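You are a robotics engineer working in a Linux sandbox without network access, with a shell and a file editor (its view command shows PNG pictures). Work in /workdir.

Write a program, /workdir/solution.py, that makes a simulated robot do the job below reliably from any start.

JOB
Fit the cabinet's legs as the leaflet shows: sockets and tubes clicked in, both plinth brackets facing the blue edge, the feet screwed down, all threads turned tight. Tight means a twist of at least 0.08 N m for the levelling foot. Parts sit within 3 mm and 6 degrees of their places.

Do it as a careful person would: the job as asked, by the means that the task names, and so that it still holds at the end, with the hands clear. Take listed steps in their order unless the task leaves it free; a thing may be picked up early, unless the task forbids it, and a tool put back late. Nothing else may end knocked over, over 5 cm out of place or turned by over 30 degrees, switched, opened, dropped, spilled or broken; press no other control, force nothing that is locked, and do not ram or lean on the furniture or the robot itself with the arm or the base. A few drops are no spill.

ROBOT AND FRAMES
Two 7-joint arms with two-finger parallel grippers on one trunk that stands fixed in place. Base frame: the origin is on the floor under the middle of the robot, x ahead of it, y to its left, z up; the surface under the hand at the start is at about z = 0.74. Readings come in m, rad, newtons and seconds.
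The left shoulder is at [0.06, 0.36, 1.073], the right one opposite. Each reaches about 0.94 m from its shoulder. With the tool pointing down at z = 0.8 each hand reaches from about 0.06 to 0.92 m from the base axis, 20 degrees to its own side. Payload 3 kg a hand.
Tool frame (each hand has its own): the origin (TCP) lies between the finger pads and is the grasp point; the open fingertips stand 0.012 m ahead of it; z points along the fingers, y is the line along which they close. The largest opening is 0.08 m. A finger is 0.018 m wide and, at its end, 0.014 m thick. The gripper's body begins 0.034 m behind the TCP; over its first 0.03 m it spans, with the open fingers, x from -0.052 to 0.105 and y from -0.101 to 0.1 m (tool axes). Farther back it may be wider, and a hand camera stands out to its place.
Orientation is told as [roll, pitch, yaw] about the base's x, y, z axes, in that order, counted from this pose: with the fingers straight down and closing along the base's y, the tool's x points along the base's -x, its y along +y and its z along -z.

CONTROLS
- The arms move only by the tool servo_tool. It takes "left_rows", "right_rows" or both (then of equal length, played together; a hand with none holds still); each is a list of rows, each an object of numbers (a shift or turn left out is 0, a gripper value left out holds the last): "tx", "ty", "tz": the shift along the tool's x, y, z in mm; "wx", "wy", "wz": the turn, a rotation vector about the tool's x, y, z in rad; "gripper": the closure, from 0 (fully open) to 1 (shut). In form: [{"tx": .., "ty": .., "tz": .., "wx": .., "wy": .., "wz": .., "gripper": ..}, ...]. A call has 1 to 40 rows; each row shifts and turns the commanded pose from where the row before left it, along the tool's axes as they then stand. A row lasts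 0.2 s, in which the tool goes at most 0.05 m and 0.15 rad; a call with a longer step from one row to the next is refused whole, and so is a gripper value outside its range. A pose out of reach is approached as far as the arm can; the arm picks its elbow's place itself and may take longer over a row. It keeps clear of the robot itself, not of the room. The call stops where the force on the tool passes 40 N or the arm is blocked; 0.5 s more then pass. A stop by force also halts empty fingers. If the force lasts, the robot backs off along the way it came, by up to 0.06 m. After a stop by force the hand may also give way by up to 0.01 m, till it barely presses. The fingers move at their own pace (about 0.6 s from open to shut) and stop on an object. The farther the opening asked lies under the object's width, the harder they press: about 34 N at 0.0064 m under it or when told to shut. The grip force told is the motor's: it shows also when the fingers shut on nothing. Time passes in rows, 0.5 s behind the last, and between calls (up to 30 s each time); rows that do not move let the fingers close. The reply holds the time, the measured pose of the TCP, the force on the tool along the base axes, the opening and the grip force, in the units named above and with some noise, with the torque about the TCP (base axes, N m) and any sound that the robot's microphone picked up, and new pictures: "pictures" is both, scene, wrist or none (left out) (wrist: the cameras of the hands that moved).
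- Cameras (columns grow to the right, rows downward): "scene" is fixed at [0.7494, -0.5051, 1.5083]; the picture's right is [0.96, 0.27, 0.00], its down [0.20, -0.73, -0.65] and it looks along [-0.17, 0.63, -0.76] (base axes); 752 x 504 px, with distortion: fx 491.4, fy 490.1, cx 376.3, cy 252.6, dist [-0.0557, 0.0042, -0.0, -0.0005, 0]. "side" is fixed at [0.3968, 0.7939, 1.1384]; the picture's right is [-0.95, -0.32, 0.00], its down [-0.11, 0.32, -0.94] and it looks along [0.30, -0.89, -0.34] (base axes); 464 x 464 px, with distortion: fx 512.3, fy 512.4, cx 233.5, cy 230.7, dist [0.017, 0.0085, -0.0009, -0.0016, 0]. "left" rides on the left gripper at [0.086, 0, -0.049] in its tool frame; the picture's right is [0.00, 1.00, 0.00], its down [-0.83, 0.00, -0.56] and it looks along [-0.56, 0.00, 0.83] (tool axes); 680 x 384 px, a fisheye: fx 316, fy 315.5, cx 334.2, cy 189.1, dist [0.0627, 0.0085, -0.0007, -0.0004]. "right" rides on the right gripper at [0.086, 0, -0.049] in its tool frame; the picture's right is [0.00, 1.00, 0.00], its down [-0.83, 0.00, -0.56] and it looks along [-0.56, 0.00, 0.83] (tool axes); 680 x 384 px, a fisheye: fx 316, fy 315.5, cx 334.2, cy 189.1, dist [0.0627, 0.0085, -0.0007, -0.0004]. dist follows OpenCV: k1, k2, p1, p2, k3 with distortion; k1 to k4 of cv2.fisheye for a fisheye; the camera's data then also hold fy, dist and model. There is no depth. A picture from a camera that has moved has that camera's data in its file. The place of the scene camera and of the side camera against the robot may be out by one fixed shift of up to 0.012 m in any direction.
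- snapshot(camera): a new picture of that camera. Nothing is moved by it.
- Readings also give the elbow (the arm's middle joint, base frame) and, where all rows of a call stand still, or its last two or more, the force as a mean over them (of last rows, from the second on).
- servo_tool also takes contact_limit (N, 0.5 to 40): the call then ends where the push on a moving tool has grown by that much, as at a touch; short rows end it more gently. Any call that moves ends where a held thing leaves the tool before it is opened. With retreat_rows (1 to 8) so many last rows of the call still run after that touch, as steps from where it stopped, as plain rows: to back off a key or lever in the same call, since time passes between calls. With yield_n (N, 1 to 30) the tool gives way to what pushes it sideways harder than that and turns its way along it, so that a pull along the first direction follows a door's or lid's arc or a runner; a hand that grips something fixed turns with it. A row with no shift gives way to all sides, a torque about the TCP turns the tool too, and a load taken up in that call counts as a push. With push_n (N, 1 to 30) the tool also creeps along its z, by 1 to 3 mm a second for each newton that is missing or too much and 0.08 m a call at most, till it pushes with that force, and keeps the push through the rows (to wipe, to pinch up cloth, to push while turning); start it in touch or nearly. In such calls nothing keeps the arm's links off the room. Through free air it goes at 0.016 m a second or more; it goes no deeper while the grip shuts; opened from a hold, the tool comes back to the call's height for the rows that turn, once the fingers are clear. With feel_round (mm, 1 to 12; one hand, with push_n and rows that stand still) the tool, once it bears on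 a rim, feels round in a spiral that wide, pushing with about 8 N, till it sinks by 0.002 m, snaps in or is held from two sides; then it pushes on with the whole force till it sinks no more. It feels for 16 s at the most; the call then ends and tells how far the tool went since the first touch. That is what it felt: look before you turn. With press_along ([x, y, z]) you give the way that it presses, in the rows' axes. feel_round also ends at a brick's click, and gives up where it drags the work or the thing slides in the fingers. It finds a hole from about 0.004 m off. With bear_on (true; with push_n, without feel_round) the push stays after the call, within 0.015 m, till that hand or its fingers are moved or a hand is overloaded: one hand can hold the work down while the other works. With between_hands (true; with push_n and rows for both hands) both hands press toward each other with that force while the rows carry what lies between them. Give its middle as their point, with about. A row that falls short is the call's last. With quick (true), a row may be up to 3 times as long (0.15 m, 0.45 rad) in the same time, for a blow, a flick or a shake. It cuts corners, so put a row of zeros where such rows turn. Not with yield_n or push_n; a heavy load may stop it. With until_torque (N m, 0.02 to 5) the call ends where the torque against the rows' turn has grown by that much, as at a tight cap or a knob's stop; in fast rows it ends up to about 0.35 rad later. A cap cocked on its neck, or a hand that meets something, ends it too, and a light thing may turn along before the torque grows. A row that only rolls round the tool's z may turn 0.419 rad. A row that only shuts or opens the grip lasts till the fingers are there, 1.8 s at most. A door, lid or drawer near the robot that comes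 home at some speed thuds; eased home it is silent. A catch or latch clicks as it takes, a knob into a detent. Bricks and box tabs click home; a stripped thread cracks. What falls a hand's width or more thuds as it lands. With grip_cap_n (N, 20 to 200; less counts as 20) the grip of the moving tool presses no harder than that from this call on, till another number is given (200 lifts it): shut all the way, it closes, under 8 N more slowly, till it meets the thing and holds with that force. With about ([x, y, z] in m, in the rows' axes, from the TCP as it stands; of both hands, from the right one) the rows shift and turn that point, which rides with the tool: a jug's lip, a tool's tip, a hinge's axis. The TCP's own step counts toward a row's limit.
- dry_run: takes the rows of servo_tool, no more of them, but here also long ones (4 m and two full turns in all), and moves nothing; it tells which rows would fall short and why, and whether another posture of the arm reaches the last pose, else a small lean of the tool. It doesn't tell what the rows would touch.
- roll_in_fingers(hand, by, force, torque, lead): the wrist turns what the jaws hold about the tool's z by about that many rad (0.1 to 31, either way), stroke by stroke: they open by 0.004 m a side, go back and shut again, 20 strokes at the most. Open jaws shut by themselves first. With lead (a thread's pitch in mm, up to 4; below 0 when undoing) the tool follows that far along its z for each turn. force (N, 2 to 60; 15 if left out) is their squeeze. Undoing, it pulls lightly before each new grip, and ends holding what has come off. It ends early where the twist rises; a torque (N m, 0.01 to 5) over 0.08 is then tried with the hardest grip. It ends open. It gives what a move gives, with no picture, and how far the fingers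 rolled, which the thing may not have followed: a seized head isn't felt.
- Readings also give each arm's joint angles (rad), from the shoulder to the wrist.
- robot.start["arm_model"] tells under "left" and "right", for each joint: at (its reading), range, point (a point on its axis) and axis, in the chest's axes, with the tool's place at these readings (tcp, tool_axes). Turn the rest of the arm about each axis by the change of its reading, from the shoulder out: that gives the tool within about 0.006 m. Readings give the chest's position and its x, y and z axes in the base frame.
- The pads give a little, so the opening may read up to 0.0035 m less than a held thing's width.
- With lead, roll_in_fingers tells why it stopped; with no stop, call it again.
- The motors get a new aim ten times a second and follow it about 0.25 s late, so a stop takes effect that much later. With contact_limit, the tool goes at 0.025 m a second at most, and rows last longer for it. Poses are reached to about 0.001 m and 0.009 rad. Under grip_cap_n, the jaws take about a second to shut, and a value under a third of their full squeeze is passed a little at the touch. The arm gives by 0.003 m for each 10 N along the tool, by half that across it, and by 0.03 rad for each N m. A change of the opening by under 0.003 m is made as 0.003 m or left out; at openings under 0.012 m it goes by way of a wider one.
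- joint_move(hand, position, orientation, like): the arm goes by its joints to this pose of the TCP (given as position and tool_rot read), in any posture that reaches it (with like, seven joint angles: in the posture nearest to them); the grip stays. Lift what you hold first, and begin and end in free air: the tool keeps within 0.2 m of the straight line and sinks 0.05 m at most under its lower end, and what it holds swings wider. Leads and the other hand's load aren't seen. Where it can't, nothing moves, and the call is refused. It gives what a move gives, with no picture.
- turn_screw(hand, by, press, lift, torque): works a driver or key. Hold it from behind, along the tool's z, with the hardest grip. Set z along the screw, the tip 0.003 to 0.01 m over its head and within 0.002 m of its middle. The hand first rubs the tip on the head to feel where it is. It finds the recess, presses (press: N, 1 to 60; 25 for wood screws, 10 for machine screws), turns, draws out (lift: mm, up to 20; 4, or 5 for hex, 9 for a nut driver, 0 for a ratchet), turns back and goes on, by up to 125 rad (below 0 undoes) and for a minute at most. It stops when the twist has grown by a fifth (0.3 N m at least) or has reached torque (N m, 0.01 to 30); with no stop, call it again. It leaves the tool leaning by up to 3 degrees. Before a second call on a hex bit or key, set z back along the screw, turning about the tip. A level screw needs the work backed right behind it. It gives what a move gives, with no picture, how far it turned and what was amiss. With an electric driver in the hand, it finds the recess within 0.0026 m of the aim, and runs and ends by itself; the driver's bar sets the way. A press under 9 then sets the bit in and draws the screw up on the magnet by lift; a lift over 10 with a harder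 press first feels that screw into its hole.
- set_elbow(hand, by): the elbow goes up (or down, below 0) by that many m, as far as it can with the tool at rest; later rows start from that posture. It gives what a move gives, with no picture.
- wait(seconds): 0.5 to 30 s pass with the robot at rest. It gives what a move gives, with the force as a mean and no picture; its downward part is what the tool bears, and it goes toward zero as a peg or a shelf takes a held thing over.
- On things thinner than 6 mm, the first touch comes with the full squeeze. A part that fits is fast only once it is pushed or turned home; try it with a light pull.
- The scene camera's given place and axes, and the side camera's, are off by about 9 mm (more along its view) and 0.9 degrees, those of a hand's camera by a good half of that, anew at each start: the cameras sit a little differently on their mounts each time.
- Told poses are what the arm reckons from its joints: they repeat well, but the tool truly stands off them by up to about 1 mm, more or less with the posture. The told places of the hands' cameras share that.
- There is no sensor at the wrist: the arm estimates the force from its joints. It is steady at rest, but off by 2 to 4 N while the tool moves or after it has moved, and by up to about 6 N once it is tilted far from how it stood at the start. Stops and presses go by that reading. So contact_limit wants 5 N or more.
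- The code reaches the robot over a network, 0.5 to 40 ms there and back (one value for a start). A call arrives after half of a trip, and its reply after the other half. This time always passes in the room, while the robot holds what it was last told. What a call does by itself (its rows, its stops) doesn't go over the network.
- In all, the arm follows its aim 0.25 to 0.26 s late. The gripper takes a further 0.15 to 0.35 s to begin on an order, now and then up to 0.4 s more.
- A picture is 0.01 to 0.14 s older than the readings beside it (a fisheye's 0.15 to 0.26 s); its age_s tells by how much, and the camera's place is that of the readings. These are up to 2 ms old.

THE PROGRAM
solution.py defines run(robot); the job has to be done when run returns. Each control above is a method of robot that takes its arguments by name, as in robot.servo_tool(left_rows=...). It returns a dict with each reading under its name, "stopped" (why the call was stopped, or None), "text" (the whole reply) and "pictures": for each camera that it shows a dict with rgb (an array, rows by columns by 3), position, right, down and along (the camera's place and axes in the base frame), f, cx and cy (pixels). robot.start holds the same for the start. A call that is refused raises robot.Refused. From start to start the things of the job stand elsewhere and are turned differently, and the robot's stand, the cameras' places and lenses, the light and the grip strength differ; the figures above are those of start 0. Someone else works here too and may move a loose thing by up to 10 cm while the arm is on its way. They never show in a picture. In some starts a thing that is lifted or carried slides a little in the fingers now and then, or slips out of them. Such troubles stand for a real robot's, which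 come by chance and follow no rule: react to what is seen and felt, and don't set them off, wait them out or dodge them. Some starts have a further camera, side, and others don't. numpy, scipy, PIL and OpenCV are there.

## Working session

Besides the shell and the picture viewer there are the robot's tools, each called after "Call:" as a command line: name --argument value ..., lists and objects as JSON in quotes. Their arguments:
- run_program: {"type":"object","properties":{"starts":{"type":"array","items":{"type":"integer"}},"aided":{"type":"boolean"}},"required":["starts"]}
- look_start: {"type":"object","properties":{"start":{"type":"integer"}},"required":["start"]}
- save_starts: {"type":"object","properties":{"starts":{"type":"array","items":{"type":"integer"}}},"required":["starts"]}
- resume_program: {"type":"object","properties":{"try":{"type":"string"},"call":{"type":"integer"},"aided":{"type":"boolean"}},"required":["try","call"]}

Start 0 reads:
t: 0.0
left_position: [0.5107, 0.2223, 1.0952]
left_tool_rot: [0.0, 0.0, 0.0]
left_wrist_force: [0.0, 0.0, 0.0]
left_moment: [0.0, 0.0, 0.0]
left_finger_gap: 0.0799
left_finger_force: 0.1
left_joint angles: [0.141, -0.25, 0.145, 2.279, 0.04, 1.108, 0.265]
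left_elbow: [0.06, 0.3479, 1.399]
right_position: [0.5622, -0.16, 1.0092]
right_tool_rot: [0.0, -0.004, 0.0]
right_wrist_force: [0.0, 0.0, 0.0]
right_moment: [0.0, 0.0, 0.0]
right_finger_gap: 0.0799
right_finger_force: 0.0
right_joint angles: [0.293, 0.047, 0.087, 2.18, -0.007, 0.913, 0.384]
right_elbow: [0.1511, -0.325, 1.3851]
chest position: [-0.0001, -0.0001, 1.0729]
chest axes: [[1.0, -0.0002, 0.0], [0.0002, 1.0, 0.0], [0.0, 0.0, 1.0]]
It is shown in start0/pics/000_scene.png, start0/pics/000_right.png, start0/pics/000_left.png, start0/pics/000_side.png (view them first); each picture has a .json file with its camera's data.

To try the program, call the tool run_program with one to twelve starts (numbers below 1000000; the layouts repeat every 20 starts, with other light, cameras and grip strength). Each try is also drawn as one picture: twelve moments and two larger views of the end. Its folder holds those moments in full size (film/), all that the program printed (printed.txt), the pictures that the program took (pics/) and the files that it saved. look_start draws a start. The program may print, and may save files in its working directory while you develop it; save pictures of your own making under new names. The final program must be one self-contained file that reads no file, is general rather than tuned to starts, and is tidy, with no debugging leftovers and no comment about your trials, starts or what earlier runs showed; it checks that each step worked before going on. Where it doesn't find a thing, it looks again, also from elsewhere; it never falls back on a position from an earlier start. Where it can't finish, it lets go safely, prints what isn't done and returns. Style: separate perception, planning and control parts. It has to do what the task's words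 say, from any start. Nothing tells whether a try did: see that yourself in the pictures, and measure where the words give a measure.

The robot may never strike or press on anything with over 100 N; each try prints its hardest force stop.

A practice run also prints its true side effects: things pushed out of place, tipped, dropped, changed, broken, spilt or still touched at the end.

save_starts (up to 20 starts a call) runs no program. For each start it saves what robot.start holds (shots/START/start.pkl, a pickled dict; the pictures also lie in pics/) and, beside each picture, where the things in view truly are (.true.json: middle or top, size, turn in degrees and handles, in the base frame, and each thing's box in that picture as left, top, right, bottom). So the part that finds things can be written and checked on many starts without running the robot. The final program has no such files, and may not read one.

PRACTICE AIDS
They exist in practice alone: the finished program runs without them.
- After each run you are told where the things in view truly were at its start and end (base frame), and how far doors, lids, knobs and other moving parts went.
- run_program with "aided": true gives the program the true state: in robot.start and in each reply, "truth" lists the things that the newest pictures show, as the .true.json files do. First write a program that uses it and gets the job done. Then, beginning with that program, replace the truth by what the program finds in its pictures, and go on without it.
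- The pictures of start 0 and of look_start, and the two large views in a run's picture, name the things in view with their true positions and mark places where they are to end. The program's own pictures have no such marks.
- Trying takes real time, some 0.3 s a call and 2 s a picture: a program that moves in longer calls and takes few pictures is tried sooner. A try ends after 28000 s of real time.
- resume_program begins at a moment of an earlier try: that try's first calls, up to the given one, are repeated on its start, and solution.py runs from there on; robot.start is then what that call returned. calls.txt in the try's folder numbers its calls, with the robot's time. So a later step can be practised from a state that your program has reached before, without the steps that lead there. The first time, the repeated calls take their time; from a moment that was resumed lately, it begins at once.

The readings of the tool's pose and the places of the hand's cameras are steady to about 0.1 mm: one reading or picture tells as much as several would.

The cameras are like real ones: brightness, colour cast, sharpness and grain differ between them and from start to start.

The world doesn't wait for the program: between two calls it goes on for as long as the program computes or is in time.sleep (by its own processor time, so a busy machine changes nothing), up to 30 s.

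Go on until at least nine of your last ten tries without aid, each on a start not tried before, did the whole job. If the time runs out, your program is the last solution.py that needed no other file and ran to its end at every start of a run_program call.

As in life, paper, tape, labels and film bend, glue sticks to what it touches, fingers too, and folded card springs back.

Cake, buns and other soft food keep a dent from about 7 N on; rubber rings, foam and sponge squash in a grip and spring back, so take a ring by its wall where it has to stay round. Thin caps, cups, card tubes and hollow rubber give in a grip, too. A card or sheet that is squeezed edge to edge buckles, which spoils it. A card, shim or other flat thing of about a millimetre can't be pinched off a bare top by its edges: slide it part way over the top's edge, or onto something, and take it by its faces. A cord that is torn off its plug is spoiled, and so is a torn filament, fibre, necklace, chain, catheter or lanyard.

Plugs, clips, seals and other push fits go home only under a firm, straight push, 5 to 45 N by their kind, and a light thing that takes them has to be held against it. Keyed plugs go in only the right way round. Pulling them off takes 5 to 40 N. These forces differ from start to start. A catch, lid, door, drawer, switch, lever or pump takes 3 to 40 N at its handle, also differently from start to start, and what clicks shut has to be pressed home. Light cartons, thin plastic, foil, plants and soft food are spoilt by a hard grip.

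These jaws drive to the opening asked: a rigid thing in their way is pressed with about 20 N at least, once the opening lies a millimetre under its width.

```bash
cd /workdir; ls -laR . | head -50; cat start0/pics/*.json; nproc; free -g; python3 -c "import cv2, numpy, scipy; print(cv2.__version__, numpy.__version__, scipy.__version__)"
```

```text
.:
total 16
drwxr-xr-x  4 agent agent 4096 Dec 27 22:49 .
drwxr-xr-x 22 root  root  4096 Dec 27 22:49 ..
drwxr-xr-x  2 agent agent 4096 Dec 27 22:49 pics
drwxr-xr-x  3 agent agent 4096 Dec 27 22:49 start0

./pics:
total 8
drwxr-xr-x 2 agent agent 4096 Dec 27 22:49 .
drwxr-xr-x 4 agent agent 4096 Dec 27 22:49 ..

./start0:
total 12
drwxr-xr-x 3 agent agent 4096 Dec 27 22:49 .
drwxr-xr-x 4 agent agent 4096 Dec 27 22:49 ..
drwxr-xr-x 2 agent agent 4096 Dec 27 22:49 pics

./start0/pics:
total 1724
drwxr-xr-x 2 agent agent   4096 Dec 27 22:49 .
drwxr-xr-x 3 agent agent   4096 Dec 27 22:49 ..
-rw-r--r-- 1 agent agent    270 Jan  1  1970 000_left.json
-rw-r--r-- 1 agent agent 406014 Jan  1  1970 000_left.png
-rw-r--r-- 1 agent agent    273 Jan  1  1970 000_right.json
-rw-r--r-- 1 agent agent 440459 Jan  1  1970 000_right.png
-rw-r--r-- 1 agent agent    275 Jan  1  1970 000_scene.json
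-rw-r--r-- 1 agent agent 554466 Jan  1  1970 000_scene.png
-rw-r--r-- 1 agent agent    275 Jan  1  1970 000_side.json
-rw-r--r-- 1 agent agent 328153 Jan  1  1970 000_side.png
{"position": [0.4247, 0.2212, 1.1438], "right": [0.0007, 1.0, 0.0], "down": [0.8269, -0.0007, 0.5625], "along": [0.5625, -0.0005, -0.8269], "f": 316.0, "cx": 334.2, "cy": 189.1, "fy": 315.5, "dist": [0.0627, 0.0085, -0.0007, -0.0004], "model": "fisheye", "age_s": 0.192}{"position": [0.4768, -0.1597, 1.0569], "right": [0.0001, 1.0, 0.0002], "down": [0.8249, -0.0002, 0.5653], "along": [0.5653, 0.0001, -0.8249], "f": 316.0, "cx": 334.2, "cy": 189.1, "fy": 315.5, "dist": [0.0627, 0.0085, -0.0007, -0.0004], "model": "fisheye", "age_s": 0.184}{"position": [0.7494, -0.5051, 1.5083], "right": [0.9639, 0.2664, 0.0], "down": [0.2021, -0.7311, -0.6516], "along": [-0.1736, 0.6281, -0.7585], "f": 491.4, "cx": 376.3, "cy": 252.6, "fy": 490.1, "dist": [-0.0557, 0.0042, -0.0, -0.0005, 0], "model": "radial", "age_s": 0.018}{"position": [0.3968, 0.7939, 1.1384], "right": [-0.9484, -0.317, 0.0], "down": [-0.1068, 0.3196, -0.9415], "along": [0.2985, -0.8929, -0.337], "f": 512.3, "cx": 233.5, "cy": 230.7, "fy": 512.4, "dist": [0.017, 0.0085, -0.0009, -0.0016, 0], "model": "radial", "age_s": 0.027}2
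               total        used        free      shared  buff/cache   available
Mem:               3           0           3           0           0           3
Swap:              0           0           0
4.12.0 2.3.5 1.16.1
```

View /workdir/start0/pics/000_scene.png

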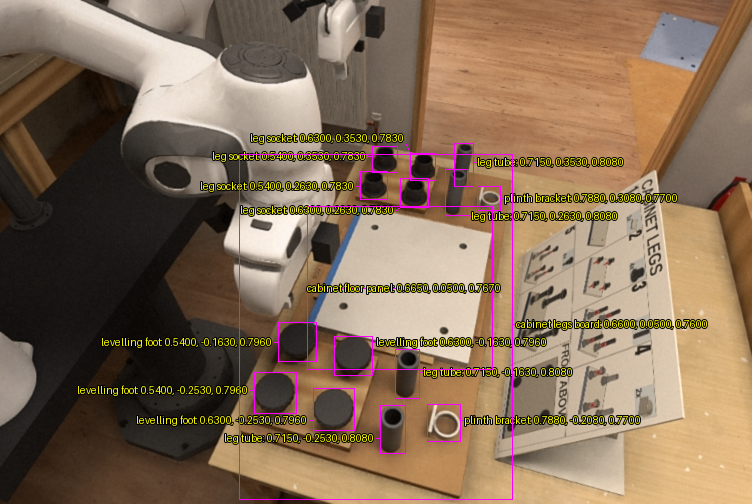

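View /workdir/start0/pics/000_right.png

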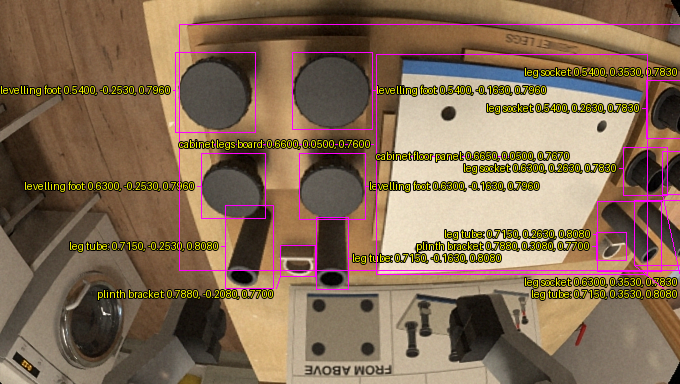

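View /workdir/start0/pics/000_left.png

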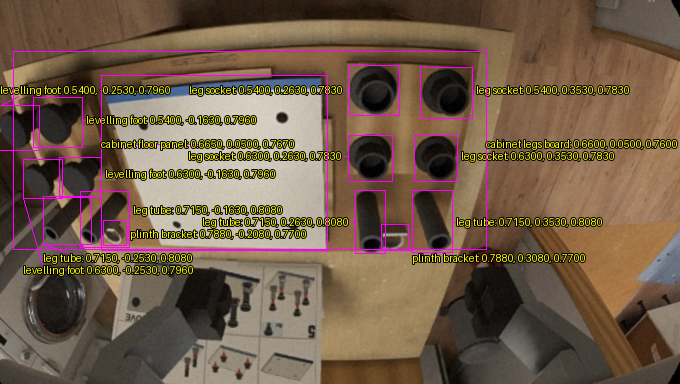

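View /workdir/start0/pics/000_side.png

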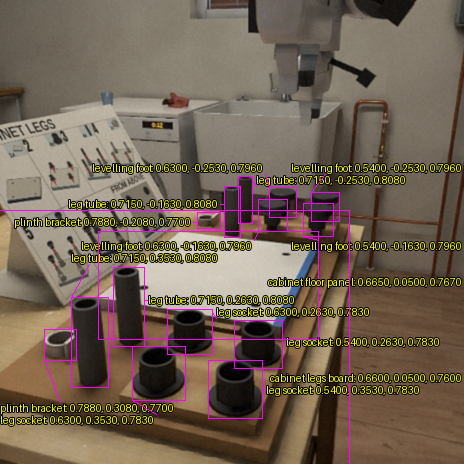

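Call:
save_starts --starts '[0,1,2,3,4,5,6,7,8,9,10,11,12,13,14,15,16,17,18,19]'

```text
shots/0: start.pkl, pics/000_scene.true.json, pics/000_right.true.json, pics/000_left.true.json, pics/000_side.true.json
shots/1: start.pkl, pics/000_scene.true.json, pics/000_right.true.json, pics/000_left.true.json, pics/000_side.true.json
shots/2: start.pkl, pics/000_scene.true.json, pics/000_right.true.json, pics/000_left.true.json, pics/000_side.true.json
shots/3: start.pkl, pics/000_scene.true.json, pics/000_right.true.json, pics/000_left.true.json, pics/000_side.true.json
shots/4: start.pkl, pics/000_scene.true.json, pics/000_right.true.json, pics/000_left.true.json, pics/000_side.true.json
shots/5: start.pkl, pics/000_scene.true.json, pics/000_right.true.json, pics/000_left.true.json, pics/000_side.true.json
shots/6: start.pkl, pics/000_scene.true.json, pics/000_right.true.json, pics/000_left.true.json, pics/000_side.true.json
shots/7: start.pkl, pics/000_scene.true.json, pics/000_right.true.json, pics/000_left.true.json, pics/000_side.true.json
shots/8: start.pkl, pics/000_scene.true.json, pics/000_right.true.json, pics/000_left.true.json, pics/000_side.true.json
shots/9: start.pkl, pics/000_scene.true.json, pics/000_right.true.json, pics/000_left.true.json, pics/000_side.true.json
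shots/10: start.pkl, pics/000_scene.true.json, pics/000_right.true.json, pics/000_left.true.json, pics/000_side.true.json
shots/11: start.pkl, pics/000_scene.true.json, pics/000_right.true.json, pics/000_left.true.json, pics/000_side.true.json
shots/12: start.pkl, pics/000_scene.true.json, pics/000_right.true.json, pics/000_left.true.json, pics/000_side.true.json
shots/13: start.pkl, pics/000_scene.true.json, pics/000_right.true.json, pics/000_left.true.json, pics/000_side.true.json
shots/14: start.pkl, pics/000_scene.true.json, pics/000_right.true.json, pics/000_left.true.json, pics/000_side.true.json
shots/15: start.pkl, pics/000_scene.true.json, pics/000_right.true.json, pics/000_left.true.json, pics/000_side.true.json
shots/16: start.pkl, pics/000_scene.true.json, pics/000_right.true.json, pics/000_left.true.json, pics/000_side.true.json
shots/17: start.pkl, pics/000_scene.true.json, pics/000_right.true.json, pics/000_left.true.json, pics/000_side.true.json
shots/18: start.pkl, pics/000_scene.true.json, pics/000_right.true.json, pics/000_left.true.json, pics/000_side.true.json
shots/19: start.pkl, pics/000_scene.true.json, pics/000_right.true.json, pics/000_left.true.json, pics/000_side.true.json
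```

```bash
cd /workdir; ls shots/0 shots/0/pics; python3 -c "
import json
print(json.dumps(json.load(open('shots/0/pics/000_scene.true.json')),indent=0)[:200])
d=json.load(open('shots/0/pics/000_scene.true.json'))
for x in (d if isinstance(d,list) else d.items()): print(x)
import pickle
s=pickle.load(open('shots/0/start.pkl','rb'))
for k,v in s.items():
    if k!='pictures': print(k, repr(v)[:3000])
for k,v in s['pictures'].items(): print(k, {a:(b if a!='rgb' else b.shape) for a,b in v.items()})
"
```

```text
shots/0:
pics
start.pkl

shots/0/pics:
000_left.json
000_left.png
000_left.true.json
000_right.json
000_right.png
000_right.true.json
000_scene.json
000_scene.png
000_scene.true.json
000_side.json
000_side.png
000_side.true.json
{
"time_s": 0.0,
"things": [
{
"name": "plinth bracket",
"centre": [
0.788,
0.308,
0.77
],
"size": [
0.044,
0.045,
0.024
],
"yaw": -90.0,
"tilt": 0,
"foot_top_z": [
0.758,
0.782
],
"box": [
477,
186,

('time_s', 0.0)
('things', [{'name': 'plinth bracket', 'centre': [0.788, 0.308, 0.77], 'size': [0.044, 0.045, 0.024], 'yaw': -90.0, 'tilt': 0, 'foot_top_z': [0.758, 0.782], 'box': [477, 186, 500, 210]}, {'name': 'plinth bracket', 'centre': [0.788, -0.208, 0.77], 'size': [0.044, 0.045, 0.024], 'yaw': -90.0, 'tilt': 0, 'foot_top_z': [0.758, 0.782], 'box': [427, 404, 460, 441]}, {'name': 'leg socket', 'centre': [0.54, 0.263, 0.783], 'size': [0.058, 0.058, 0.047], 'yaw': -90.0, 'tilt': 0, 'foot_top_z': [0.76, 0.807], 'box': [360, 171, 387, 199]}, {'name': 'leg socket', 'centre': [0.63, 0.263, 0.783], 'size': [0.058, 0.058, 0.047], 'yaw': -90.0, 'tilt': 0, 'foot_top_z': [0.76, 0.807], 'box': [400, 178, 428, 207]}, {'name': 'leg socket', 'centre': [0.54, 0.353, 0.783], 'size': [0.058, 0.058, 0.047], 'yaw': -90.0, 'tilt': 0, 'foot_top_z': [0.76, 0.807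], 'box': [372, 146, 397, 172]}, {'name': 'leg socket', 'centre': [0.63, 0.353, 0.783], 'size': [0.058, 0.058, 0.047], 'yaw': -90.0, 'tilt': 0, 'foot_top_z': [0.76, 0.807], 'box': [410, 153, 435, 180]}, {'name': 'leg tube', 'centre': [0.715, 0.263, 0.808], 'size': [0.032, 0.032, 0.1], 'yaw': -90.0, 'tilt': 0, 'foot_top_z': [0.758, 0.858], 'box': [445, 169, 467, 215]}, {'name': 'leg tube', 'centre': [0.715, 0.353, 0.808], 'size': [0.032, 0.032, 0.1], 'yaw': -90.0, 'tilt': 0, 'foot_top_z': [0.758, 0.858], 'box': [454, 143, 473, 186]}, {'name': 'leg tube', 'centre': [0.715, -0.163, 0.808], 'size': [0.032, 0.032, 0.1], 'yaw': -90.0, 'tilt': 0, 'foot_top_z': [0.758, 0.858], 'box': [395, 349, 419, 398]}, {'name': 'leg tube', 'centre': [0.715, -0.253, 0.808], 'size': [0.032, 0.032, 0.1], 'yaw': -90.0, 'tilt': 0, 'foot_top_z': [0.758, 0.858], 'box': [380, 405, 405, 453]}, {'name': 'levelling foot', 'centre': [0.54, -0.163, 0.796], 'size': [0.056, 0.056, 0.077], 'yaw': -90.0, 'tilt': 0, 'foot_top_z': [0.758, 0.834], 'box': [278, 322, 316, 361]}, {'name': 'levelling foot', 'centre': [0.63, -0.163, 0.796], 'size': [0.056, 0.056, 0.077], 'yaw': -90.0, 'tilt': 0, 'foot_top_z': [0.758, 0.834], 'box': [334, 336, 372, 375]}, {'name': 'levelling foot', 'centre': [0.54, -0.253, 0.796], 'size': [0.056, 0.056, 0.077], 'yaw': -90.0, 'tilt': 0, 'foot_top_z': [0.758, 0.834], 'box': [254, 372, 296, 413]}, {'name': 'levelling foot', 'centre': [0.63, -0.253, 0.796], 'size': [0.056, 0.056, 0.077], 'yaw': -90.0, 'tilt': 0, 'foot_top_z': [0.758, 0.834], 'box': [313, 388, 354, 430]}, {'name': 'cabinet floor panel', 'centre': [0.665, 0.05, 0.767], 'size': [0.3, 0.28, 0.018], 'yaw': -90.0, 'tilt': 0, 'foot_top_z': [0.758, 0.776], 'box': [307, 206, 492, 369]}, {'name': 'cabinet legs board', 'centre': [0.66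, 0.05, 0.76], 'size': [0.7, 0.34, 0.04], 'yaw': -90.0, 'tilt': 0, 'foot_top_z': [0.74, 0.78], 'box': [239, 154, 512, 499]}])
stopped None
text 't: 0.0\nleft_position: [0.5107, 0.2223, 1.0952]\nleft_tool_rot: [0.0, 0.0, 0.0]\nleft_wrist_force: [0.0, 0.0, 0.0]\nleft_moment: [0.0, 0.0, 0.0]\nleft_finger_gap: 0.0799\nleft_finger_force: 0.1\nleft_joint angles: [0.141, -0.25, 0.145, 2.279, 0.04, 1.108, 0.265]\nleft_elbow: [0.06, 0.3479, 1.399]\nright_position: [0.5622, -0.16, 1.0092]\nright_tool_rot: [0.0, -0.004, 0.0]\nright_wrist_force: [0.0, 0.0, 0.0]\nright_moment: [0.0, 0.0, 0.0]\nright_finger_gap: 0.0799\nright_finger_force: 0.0\nright_joint angles: [0.293, 0.047, 0.087, 2.18, -0.007, 0.913, 0.384]\nright_elbow: [0.1511, -0.325, 1.3851]\nchest position: [-0.0001, -0.0001, 1.0729]\nchest axes: [[1.0, -0.0002, 0.0], [0.0002, 1.0, 0.0], [0.0, 0.0, 1.0]]'
t 0.0
left_position [0.5107, 0.2223, 1.0952]
left_tool_rot [0.0, 0.0, 0.0]
left_wrist_force [0.0, 0.0, 0.0]
left_moment [0.0, 0.0, 0.0]
left_finger_gap 0.0799
left_finger_force 0.1
left_joint angles [0.141, -0.25, 0.145, 2.279, 0.04, 1.108, 0.265]
left_elbow [0.06, 0.3479, 1.399]
right_position [0.5622, -0.16, 1.0092]
right_tool_rot [0.0, -0.004, 0.0]
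right_wrist_force [0.0, 0.0, 0.0]
right_moment [0.0, 0.0, 0.0]
right_finger_gap 0.0799
right_finger_force 0.0
right_joint angles [0.293, 0.047, 0.087, 2.18, -0.007, 0.913, 0.384]
right_elbow [0.1511, -0.325, 1.3851]
chest position [-0.0001, -0.0001, 1.0729]
chest axes [[1.0, -0.0002, 0.0], [0.0002, 1.0, 0.0], [0.0, 0.0, 1.0]]
arm_model {'left': {'at': [0.1419, -0.24923, 0.14521, 2.27975, 0.03997, 1.10916, 0.26512], 'range': [[-2.86234, 2.86234], [-1.72788, 1.72788], [-2.86234, 2.86234], [0.10472, 3.03687], [-2.86234, 2.86234], [-0.57596, 3.12414], [-3.64774, 2.07694]], 'point': [[0.06, 0.36, 0.0], [0.06, 0.36, 0.0], [-0.0172, 0.371, 0.3062], [0.0595, 0.348, 0.3264], [0.4258, 0.2452, 0.229], [0.4258, 0.2452, 0.229], [0.5107, 0.2222, 0.122]], 'axis': [[0.0, 0.0, -1.0], [0.1414, 0.99, 0.0], [0.2442, -0.0349, -0.9691], [0.2788, 0.9597, 0.0357], [-0.864, 0.2344, 0.4457], [0.2618, 0.9651, 0.0], [0.0003, -0.0001, 1.0]], 'slides': [False, False, False, False, False, False, False], 'tcp': [0.5107, 0.2222, 0.022], 'tool_axes': [[-1.0, -0.0002, 0.0003], [-0.0002, 1.0, 0.0001], [-0.0003, 0.0001, -1.0]]}, 'right': {'at': [0.29287, 0.04695, 0.08727, 2.17939, -0.00611, 0.91246, 0.3831], 'range': [[-2.86234, 2.86234], [-1.72788, 1.72788], [-2.86234, 2.86234], [0.10472, 3.03687], [-2.86234, 2.86234], [-0.57596, 3.12414], [-3.64774, 2.07694]], 'point': [[0.06, -0.36, 0.0], [0.06, -0.36, 0.0], [0.0742, -0.3557, 0.3157], [0.1507, -0.3251, 0.3118], [0.4799, -0.1929, 0.1432], [0.4799, -0.1929, 0.1432], [0.5618, -0.1599, 0.0364]], 'axis': [[0.0, 0.0, 1.0], [-0.2887, 0.9574, 0.0], [0.045, 0.0136, 0.9989], [-0.371, 0.9286, 0.0041], [0.7353, 0.2965, -0.6095], [-0.3745, 0.9272, -0.0008], [0.003, 0.0004, -1.0]], 'slides': [False, False, False, False, False, False, False], 'tcp': [0.5621, -0.1598, -0.0636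], 'tool_axes': [[-1.0, -0.0007, -0.003], [-0.0007, 1.0, 0.0004], [0.003, 0.0004, -1.0]]}}
scene {'position': array([ 0.7494, -0.5051,  1.5083]), 'right': array([0.9639, 0.2664, 0.    ]), 'down': array([ 0.2021, -0.7311, -0.6516]), 'along': array([-0.1736,  0.6281, -0.7585]), 'f': 491.4, 'cx': 376.3, 'cy': 252.6, 'fy': 490.1, 'dist': array([-0.0557,  0.0042, -0.    , -0.0005,  0.    ]), 'model': 'radial', 'age_s': 0.018, 'rgb': (504, 752, 3)}
right {'position': array([ 0.4768, -0.1597,  1.0569]), 'right': array([1.e-04, 1.e+00, 2.e-04]), 'down': array([ 8.249e-01, -2.000e-04,  5.653e-01]), 'along': array([ 5.653e-01,  1.000e-04, -8.249e-01]), 'f': 316.0, 'cx': 334.2, 'cy': 189.1, 'fy': 315.5, 'dist': array([ 0.0627,  0.0085, -0.0007, -0.0004]), 'model': 'fisheye', 'age_s': 0.184, 'rgb': (384, 680, 3)}
left {'position': array([0.4247, 0.2212, 1.1438]), 'right': array([7.e-04, 1.e+00, 0.e+00]), 'down': array([ 8.269e-01, -7.000e-04,  5.625e-01]), 'along': array([ 5.625e-01, -5.000e-04, -8.269e-01]), 'f': 316.0, 'cx': 334.2, 'cy': 189.1, 'fy': 315.5, 'dist': array([ 0.0627,  0.0085, -0.0007, -0.0004]), 'model': 'fisheye', 'age_s': 0.192, 'rgb': (384, 680, 3)}
side {'position': array([0.3968, 0.7939, 1.1384]), 'right': array([-0.9484, -0.317 ,  0.    ]), 'down': array([-0.1068,  0.3196, -0.9415]), 'along': array([ 0.2985, -0.8929, -0.337 ]), 'f': 512.3, 'cx': 233.5, 'cy': 230.7, 'fy': 512.4, 'dist': array([ 0.017 ,  0.0085, -0.0009, -0.0016,  0.    ]), 'model': 'radial', 'age_s': 0.027, 'rgb': (464, 464, 3)}
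```

```bash
cd /workdir; mkdir -p dev; cat > dev/summ.py <<'E'
import json,pickle,numpy as np
for i in range(20):
    s=pickle.load(open(f'shots/{i}/start.pkl','rb'))
    T={}
    for c in s['pictures']:
        for t in json.load(open(f'shots/{i}/pics/000_{c}.true.json'))['things']:
            T[(t['name'],tuple(t['centre']))]=t
    b=[t for t in T.values() if 'board' in t['name']][0]
    a=np.radians(b['yaw']+90); R=np.array([[np.cos(a),np.sin(a)],[-np.sin(a),np.cos(a)]])
    print(i,list(s['pictures']),'board',b['centre'],b['yaw'],b['size'],'L',s['left_position'],s['left_tool_rot'],'R',s['right_position'],s['right_tool_rot'],s['chest position'])
    for n in sorted(set(t['name'] for t in T.values())):
        if 'board' in n: continue
        ts=[t for t in T.values() if t['name']==n]
        print('    ',n,ts[0]['size'],ts[0]['foot_top_z'],[(tuple(int(round(v)) for v in 1000*R@(np.array(t['centre'][:2])-b['centre'][:2])),round(t['yaw']-b['yaw'])) for t in ts])
E
python3 dev/summ.py
```

```text
0 ['scene', 'right', 'left', 'side'] board [0.66, 0.05, 0.76] -90.0 [0.7, 0.34, 0.04] L [0.5107, 0.2223, 1.0952] [0.0, 0.0, 0.0] R [0.5622, -0.16, 1.0092] [0.0, -0.004, 0.0] [-0.0001, -0.0001, 1.0729]
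     cabinet floor panel [0.3, 0.28, 0.018] [0.758, 0.776] [((5, 0), 0)]
     leg socket [0.058, 0.058, 0.047] [0.76, 0.807] [((-120, 213), 0), ((-30, 213), 0), ((-120, 303), 0), ((-30, 303), 0)]
     leg tube [0.032, 0.032, 0.1] [0.758, 0.858] [((55, 213), 0), ((55, 303), 0), ((55, -213), 0), ((55, -303), 0)]
     levelling foot [0.056, 0.056, 0.077] [0.758, 0.834] [((-120, -213), 0), ((-30, -213), 0), ((-120, -303), 0), ((-30, -303), 0)]
     plinth bracket [0.044, 0.045, 0.024] [0.758, 0.782] [((128, 258), 0), ((128, -258), 0)]
1 ['scene', 'right', 'left', 'side'] board [0.66, 0.05, 0.76] -90.0 [0.7, 0.34, 0.04] L [0.5519, 0.2396, 1.0269] [0.0, 0.0, 0.0] R [0.5134, -0.1306, 1.0883] [0.0, 0.0, 0.0] [0.0001, 0.0001, 1.073]
     cabinet floor panel [0.3, 0.28, 0.018] [0.758, 0.776] [((5, 0), 0)]
     leg socket [0.058, 0.058, 0.047] [0.76, 0.807] [((-120, 213), 0), ((-30, 213), 0), ((-120, 303), 0), ((-30, 303), 0)]
     leg tube [0.032, 0.032, 0.1] [0.758, 0.858] [((55, 213), 0), ((55, 303), 0), ((55, -213), 0), ((55, -303), 0)]
     levelling foot [0.056, 0.056, 0.077] [0.758, 0.834] [((-120, -213), 0), ((-30, -213), 0), ((-120, -303), 0), ((-30, -303), 0)]
     plinth bracket [0.044, 0.045, 0.024] [0.758, 0.782] [((128, 258), 0), ((128, -258), 0)]
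2 ['scene', 'right', 'left', 'side'] board [0.66, 0.05, 0.76] -90.0 [0.7, 0.34, 0.04] L [0.5535, 0.3597, 1.0363] [-0.002, 0.0, -0.002] R [0.5884, -0.1262, 1.0881] [0.0, 0.002, -0.002] [0.0002, -0.0, 1.073]
     cabinet floor panel [0.3, 0.28, 0.018] [0.758, 0.776] [((5, 0), 0)]
     leg socket [0.058, 0.058, 0.047] [0.76, 0.807] [((-120, 213), 0), ((-30, 213), 0), ((-120, 303), 0), ((-30, 303), 0)]
     leg tube [0.032, 0.032, 0.1] [0.758, 0.858] [((55, 213), 0), ((55, 303), 0), ((55, -213), 0), ((55, -303), 0)]
     levelling foot [0.056, 0.056, 0.077] [0.758, 0.834] [((-120, -213), 0), ((-30, -213), 0), ((-120, -303), 0), ((-30, -303), 0)]
     plinth bracket [0.044, 0.045, 0.024] [0.758, 0.782] [((128, 258), 0), ((128, -258), 0)]
3 ['scene', 'right', 'left', 'side'] board [0.66, 0.05, 0.76] -90.0 [0.7, 0.34, 0.04] L [0.6024, 0.2591, 1.0575] [0.0, 0.0, 0.0] R [0.6258, -0.2127, 1.0232] [0.002, -0.005, -0.007] [-0.0001, 0.0, 1.0729]
     cabinet floor panel [0.3, 0.28, 0.018] [0.758, 0.776] [((5, 0), 0)]
     leg socket [0.058, 0.058, 0.047] [0.76, 0.807] [((-120, 213), 0), ((-30, 213), 0), ((-120, 303), 0), ((-30, 303), 0)]
     leg tube [0.032, 0.032, 0.1] [0.758, 0.858] [((55, 213), 0), ((55, 303), 0), ((55, -213), 0), ((55, -303), 0)]
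     levelling foot [0.056, 0.056, 0.077] [0.758, 0.834] [((-120, -213), 0), ((-30, -213), 0), ((-120, -303), 0), ((-30, -303), 0)]
     plinth bracket [0.044, 0.045, 0.024] [0.758, 0.782] [((128, 258), 0), ((128, -258), 0)]
4 ['scene', 'right', 'left', 'side'] board [0.66, 0.05, 0.76] -90.0 [0.7, 0.34, 0.04] L [0.4727, 0.2324, 1.0539] [0.0, 0.0, 0.0] R [0.5433, -0.1908, 1.1047] [0.0, 0.0, 0.0] [0.0001, 0.0004, 1.0731]
     cabinet floor panel [0.3, 0.28, 0.018] [0.758, 0.776] [((5, 0), 0)]
     leg socket [0.058, 0.058, 0.047] [0.76, 0.807] [((-120, 213), 0), ((-30, 213), 0), ((-120, 303), 0), ((-30, 303), 0)]
     leg tube [0.032, 0.032, 0.1] [0.758, 0.858] [((55, 213), 0), ((55, 303), 0), ((55, -213), 0), ((55, -303), 0)]
     levelling foot [0.056, 0.056, 0.077] [0.758, 0.834] [((-120, -213), 0), ((-30, -213), 0), ((-120, -303), 0), ((-30, -303), 0)]
     plinth bracket [0.044, 0.045, 0.024] [0.758, 0.782] [((128, 258), 0), ((128, -258), 0)]
5 ['scene', 'right', 'left', 'side'] board [0.66, 0.05, 0.76] -90.0 [0.7, 0.34, 0.04] L [0.563, 0.2893, 1.0889] [0.0, 0.0, 0.0] R [0.5545, -0.1444, 1.0413] [0.0, 0.002, 0.0] [-0.0, 0.0001, 1.073]
     cabinet floor panel [0.3, 0.28, 0.018] [0.758, 0.776] [((5, 0), 0)]
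     leg socket [0.058, 0.058, 0.047] [0.76, 0.807] [((-120, 213), 0), ((-30, 213), 0), ((-120, 303), 0), ((-30, 303), 0)]
     leg tube [0.032, 0.032, 0.1] [0.758, 0.858] [((55, 213), 0), ((55, 303), 0), ((55, -213), 0), ((55, -303), 0)]
     levelling foot [0.056, 0.056, 0.077] [0.758, 0.834] [((-120, -213), 0), ((-30, -213), 0), ((-120, -303), 0), ((-30, -303), 0)]
     plinth bracket [0.044, 0.045, 0.024] [0.758, 0.782] [((128, 258), 0), ((128, -258), 0)]
6 ['scene', 'right', 'left', 'side'] board [0.66, 0.05, 0.76] -90.0 [0.7, 0.34, 0.04] L [0.5346, 0.2309, 1.0928] [0.0, 0.002, 0.0] R [0.5256, -0.2132, 1.0698] [0.0, 0.0, 0.0] [-0.0, -0.0001, 1.073]
     cabinet floor panel [0.3, 0.28, 0.018] [0.758, 0.776] [((5, 0), 0)]
     leg socket [0.058, 0.058, 0.047] [0.76, 0.807] [((-120, 213), 0), ((-30, 213), 0), ((-120, 303), 0), ((-30, 303), 0)]
     leg tube [0.032, 0.032, 0.1] [0.758, 0.858] [((55, 213), 0), ((55, 303), 0), ((55, -213), 0), ((55, -303), 0)]
     levelling foot [0.056, 0.056, 0.077] [0.758, 0.834] [((-120, -213), 0), ((-30, -213), 0), ((-120, -303), 0), ((-30, -303), 0)]
     plinth bracket [0.044, 0.045, 0.024] [0.758, 0.782] [((128, 258), 0), ((128, -258), 0)]
7 ['scene', 'right', 'left', 'side'] board [0.66, 0.05, 0.76] -90.0 [0.7, 0.34, 0.04] L [0.566, 0.3496, 1.0089] [0.0, 0.002, -0.002] R [0.6517, -0.2269, 1.0514] [0.0, 0.0, 0.0] [-0.0002, -0.0001, 1.0729]
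     cabinet floor panel [0.3, 0.28, 0.018] [0.758, 0.776] [((5, 0), 0)]
     leg socket [0.058, 0.058, 0.047] [0.76, 0.807] [((-120, 213), 0), ((-30, 213), 0), ((-120, 303), 0), ((-30, 303), 0)]
     leg tube [0.032, 0.032, 0.1] [0.758, 0.858] [((55, 213), 0), ((55, 303), 0), ((55, -213), 0), ((55, -303), 0)]
     levelling foot [0.056, 0.056, 0.077] [0.758, 0.834] [((-120, -213), 0), ((-30, -213), 0), ((-120, -303), 0), ((-30, -303), 0)]
     plinth bracket [0.044, 0.045, 0.024] [0.758, 0.782] [((128, 258), 0), ((128, -258), 0)]
8 ['scene', 'right', 'left', 'side'] board [0.66, 0.05, 0.76] -90.0 [0.7, 0.34, 0.04] L [0.5492, 0.2626, 1.0081] [0.0, -0.001, -0.002] R [0.5934, -0.1763, 1.0204] [0.0, 0.0, 0.0] [-0.0001, 0.0001, 1.073]
     cabinet floor panel [0.3, 0.28, 0.018] [0.758, 0.776] [((5, 0), 0)]
     leg socket [0.058, 0.058, 0.047] [0.76, 0.807] [((-120, 213), 0), ((-30, 213), 0), ((-120, 303), 0), ((-30, 303), 0)]
     leg tube [0.032, 0.032, 0.1] [0.758, 0.858] [((55, 213), 0), ((55, 303), 0), ((55, -213), 0), ((55, -303), 0)]
     levelling foot [0.056, 0.056, 0.077] [0.758, 0.834] [((-120, -213), 0), ((-30, -213), 0), ((-120, -303), 0), ((-30, -303), 0)]
     plinth bracket [0.044, 0.045, 0.024] [0.758, 0.782] [((128, 258), 0), ((128, -258), 0)]Traceback (most recent call last):
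  File "/workdir/dev/summ.py", line 8, in <module>
    b=[t for t in T.values() if 'board' in t['name']][0]
      ~~~~~~~~~~~~~~~~~~~~~~~~~~~~~~~~~~~~~~~~~~~~~~~^^^
IndexError: list index out of range
```

```bash
cd /workdir; python3 -c "
import pickle,cv2,numpy as np
ims=[]
for i in range(20):
    s=pickle.load(open(f'shots/{i}/start.pkl','rb'))
    im=s['pictures']['scene']['rgb'][:,:,::-1].copy()
    print(i,im.shape,s['pictures']['scene']['position'],s['pictures']['scene']['f'], s['pictures']['left']['f'], s['pictures']['left']['rgb'].shape,s['pictures']['left']['dist'])
    im=cv2.resize(im,(500,335),interpolation=cv2.INTER_AREA); cv2.putText(im,str(i),(5,25),0,1,(0,255,255),2); ims.append(im)
cv2.imwrite('dev/all_scene.png',np.vstack([np.hstack(ims[r*4:r*4+4]) for r in range(5)]))
"
```

```text
0 (504, 752, 3) [ 0.7494 -0.5051  1.5083] 491.4 316.0 (384, 680, 3) [ 0.0627  0.0085 -0.0007 -0.0004]
1 (504, 752, 3) [ 0.2796 -0.5471  1.3471] 526.9 316.0 (384, 680, 3) [ 0.0627  0.0085 -0.0007 -0.0004]
2 (504, 752, 3) [1.0777 0.2824 1.6029] 557.9 316.0 (384, 680, 3) [ 0.0627  0.0085 -0.0007 -0.0004]
3 (504, 752, 3) [0.7884 0.7678 1.8285] 637.9 316.0 (384, 680, 3) [ 0.0627  0.0085 -0.0007 -0.0004]
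4 (504, 752, 3) [1.0577 0.3455 1.546 ] 511.0 316.0 (384, 680, 3) [ 0.0627  0.0085 -0.0007 -0.0004]
5 (504, 752, 3) [0.8156 0.5984 1.5054] 495.0 316.0 (384, 680, 3) [ 0.0627  0.0085 -0.0007 -0.0004]
6 (504, 752, 3) [1.1447 0.3507 1.4977] 546.7 316.0 (384, 680, 3) [ 0.0627  0.0085 -0.0007 -0.0004]
7 (504, 752, 3) [0.9123 0.502  1.5628] 483.8 316.0 (384, 680, 3) [ 0.0627  0.0085 -0.0007 -0.0004]
8 (504, 752, 3) [ 1.3542 -0.6539  1.5328] 637.9 316.0 (384, 680, 3) [ 0.0627  0.0085 -0.0007 -0.0004]
9 (504, 752, 3) [ 1.1602 -0.6763  1.5637] 513.8 316.0 (384, 680, 3) [ 0.0627  0.0085 -0.0007 -0.0004]
10 (504, 752, 3) [1.1211 0.3403 1.4965] 562.2 316.0 (384, 680, 3) [ 0.0627  0.0085 -0.0007 -0.0004]
11 (504, 752, 3) [ 0.9199 -0.5706  1.3777] 507.8 316.0 (384, 680, 3) [ 0.0627  0.0085 -0.0007 -0.0004]
12 (504, 752, 3) [0.898  0.574  1.4971] 497.6 316.0 (384, 680, 3) [ 0.0627  0.0085 -0.0007 -0.0004]
13 (504, 752, 3) [0.7364 0.5828 1.5342] 470.1 316.0 (384, 680, 3) [ 0.0627  0.0085 -0.0007 -0.0004]
14 (504, 752, 3) [0.7905 0.6189 1.4906] 494.5 316.0 (384, 680, 3) [ 0.0627  0.0085 -0.0007 -0.0004]
15 (504, 752, 3) [0.0215 0.8619 1.4895] 637.9 316.0 (384, 680, 3) [ 0.0627  0.0085 -0.0007 -0.0004]
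16 (504, 752, 3) [0.1825 0.8597 2.1916] 637.9 316.0 (384, 680, 3) [ 0.0627  0.0085 -0.0007 -0.0004]
17 (504, 752, 3) [ 0.2721 -0.5497  1.347 ] 525.4 316.0 (384, 680, 3) [ 0.0627  0.0085 -0.0007 -0.0004]
18 (504, 752, 3) [0.5959 0.7427 1.3577] 508.9 316.0 (384, 680, 3) [ 0.0627  0.0085 -0.0007 -0.0004]
19 (504, 752, 3) [0.1981 0.5858 1.3593] 510.4 316.0 (384, 680, 3) [ 0.0627  0.0085 -0.0007 -0.0004]
```

View /workdir/dev/all_scene.png

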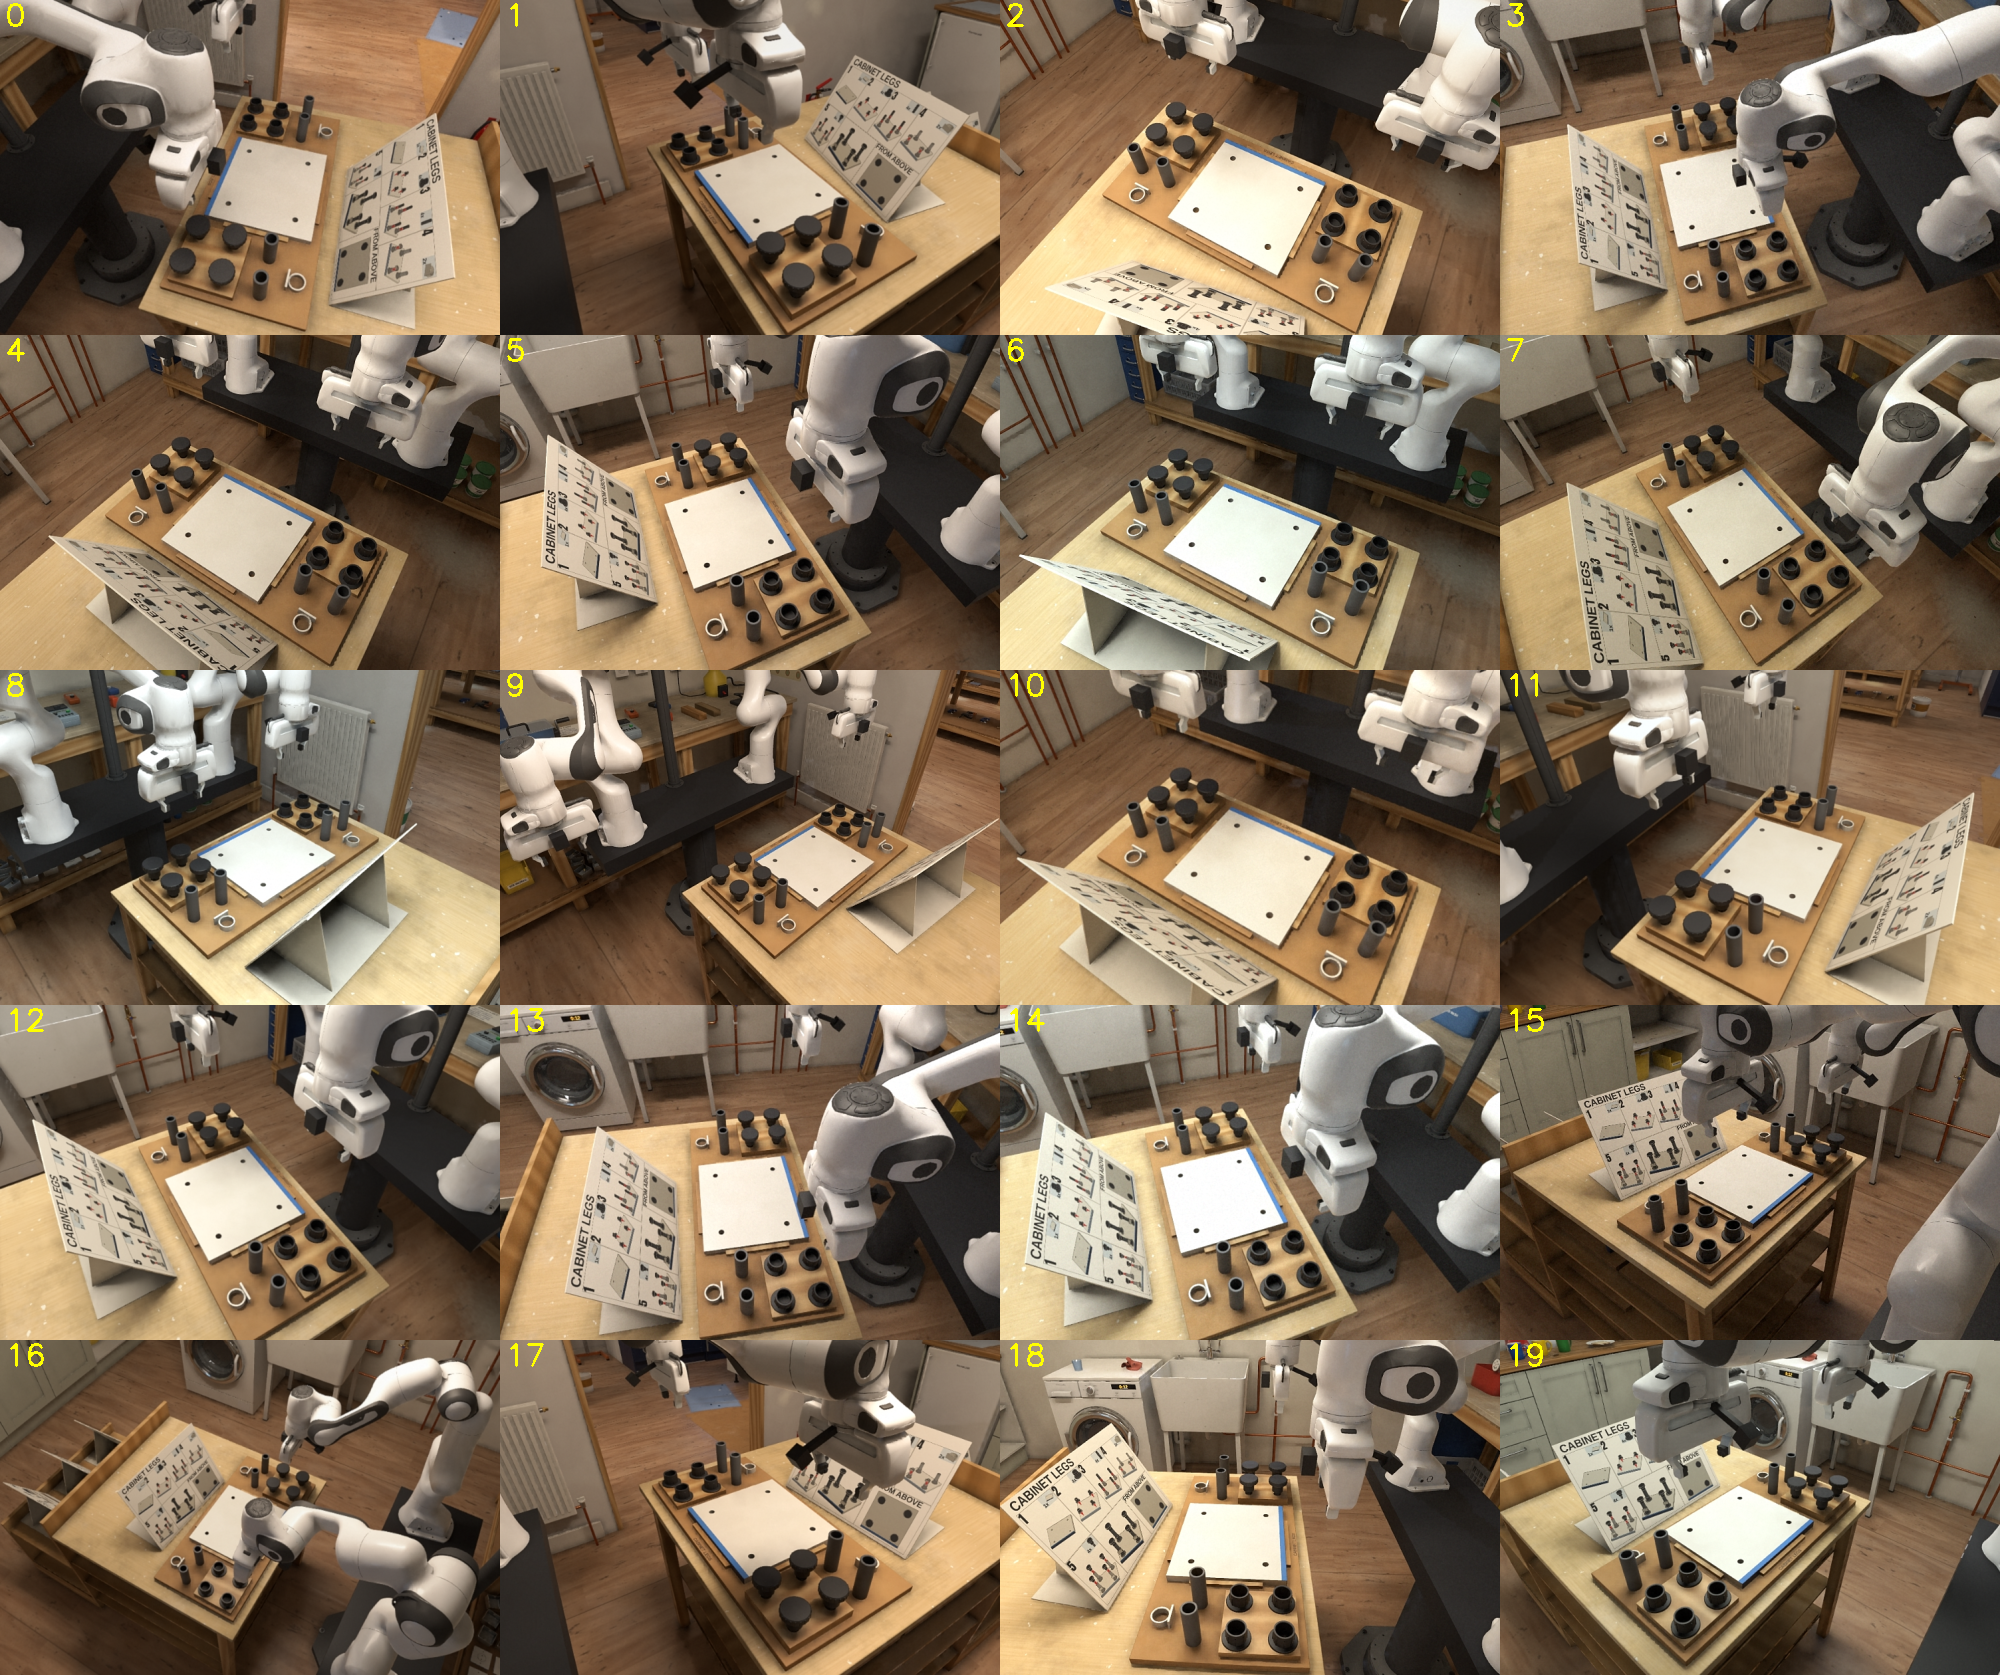

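```bash
cd /workdir; cat > dev/summ.py <<'E'
import json,pickle,numpy as np
for i in range(20):
    s=pickle.load(open(f'shots/{i}/start.pkl','rb'))
    T={}
    for c in s['pictures']:
        for t in json.load(open(f'shots/{i}/pics/000_{c}.true.json'))['things']:
            T[(t['name'],tuple(t['centre']))]=t
    key=sorted((t['name'],tuple(t['centre']),t['yaw']) for t in T.values())
    if i==0: k0=set(key)
    print(i,list(s['pictures']),len(key),set(key)-k0, 'L',s['left_position'],'R',s['right_position'])
E
python3 dev/summ.py
python3 -c "
import pickle,cv2,numpy as np
s=pickle.load(open('shots/18/start.pkl','rb'))
im=s['pictures']['scene']['rgb'][:,:,::-1].copy()
cv2.imwrite('dev/a.png',cv2.resize(im[110:410,0:280],None,fx=4,fy=4,interpolation=cv2.INTER_CUBIC))
"
```

```text
0 ['scene', 'right', 'left', 'side'] 16 set() L [0.5107, 0.2223, 1.0952] R [0.5622, -0.16, 1.0092]
1 ['scene', 'right', 'left', 'side'] 16 set() L [0.5519, 0.2396, 1.0269] R [0.5134, -0.1306, 1.0883]
2 ['scene', 'right', 'left', 'side'] 16 set() L [0.5535, 0.3597, 1.0363] R [0.5884, -0.1262, 1.0881]
3 ['scene', 'right', 'left', 'side'] 16 set() L [0.6024, 0.2591, 1.0575] R [0.6258, -0.2127, 1.0232]
4 ['scene', 'right', 'left', 'side'] 16 set() L [0.4727, 0.2324, 1.0539] R [0.5433, -0.1908, 1.1047]
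5 ['scene', 'right', 'left', 'side'] 16 set() L [0.563, 0.2893, 1.0889] R [0.5545, -0.1444, 1.0413]
6 ['scene', 'right', 'left', 'side'] 16 set() L [0.5346, 0.2309, 1.0928] R [0.5256, -0.2132, 1.0698]
7 ['scene', 'right', 'left', 'side'] 16 set() L [0.566, 0.3496, 1.0089] R [0.6517, -0.2269, 1.0514]
8 ['scene', 'right', 'left', 'side'] 16 set() L [0.5492, 0.2626, 1.0081] R [0.5934, -0.1763, 1.0204]
9 ['scene', 'right', 'left', 'side'] 14 set() L [0.5306, 0.352, 1.0828] R [0.3926, -0.6169, 1.017]
10 ['scene', 'right', 'left', 'side'] 16 set() L [0.511, 0.2822, 1.061] R [0.6415, -0.1723, 1.0804]
11 ['scene', 'right', 'left', 'side'] 16 set() L [0.4894, 0.3267, 1.0693] R [0.5409, -0.1667, 1.0681]
12 ['scene', 'right', 'left', 'side'] 16 set() L [0.5335, 0.2306, 1.0556] R [0.6339, -0.1562, 1.0941]
13 ['scene', 'right', 'left', 'side'] 16 set() L [0.5594, 0.2892, 1.0117] R [0.495, -0.1753, 1.1025]
14 ['scene', 'right', 'left', 'side'] 16 set() L [0.5678, 0.3152, 1.0675] R [0.5002, -0.1167, 1.0681]
15 ['scene', 'right', 'left', 'side'] 16 set() L [0.524, 0.2974, 1.105] R [0.5297, -0.203, 1.0012]
16 ['scene', 'right', 'left', 'side'] 16 set() L [0.4675, 0.29, 1.0343] R [0.5705, -0.1946, 1.0145]
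17 ['scene', 'right', 'left', 'side'] 16 set() L [0.5834, 0.371, 1.0223] R [0.6582, -0.201, 1.0342]
18 ['scene', 'right', 'left', 'side'] 16 set() L [0.4778, 0.2439, 1.0397] R [0.5488, -0.21, 1.0548]
19 ['scene', 'right', 'left', 'side'] 16 set() L [0.5567, 0.2579, 1.0989] R [0.5458, -0.1871, 1.067]
```

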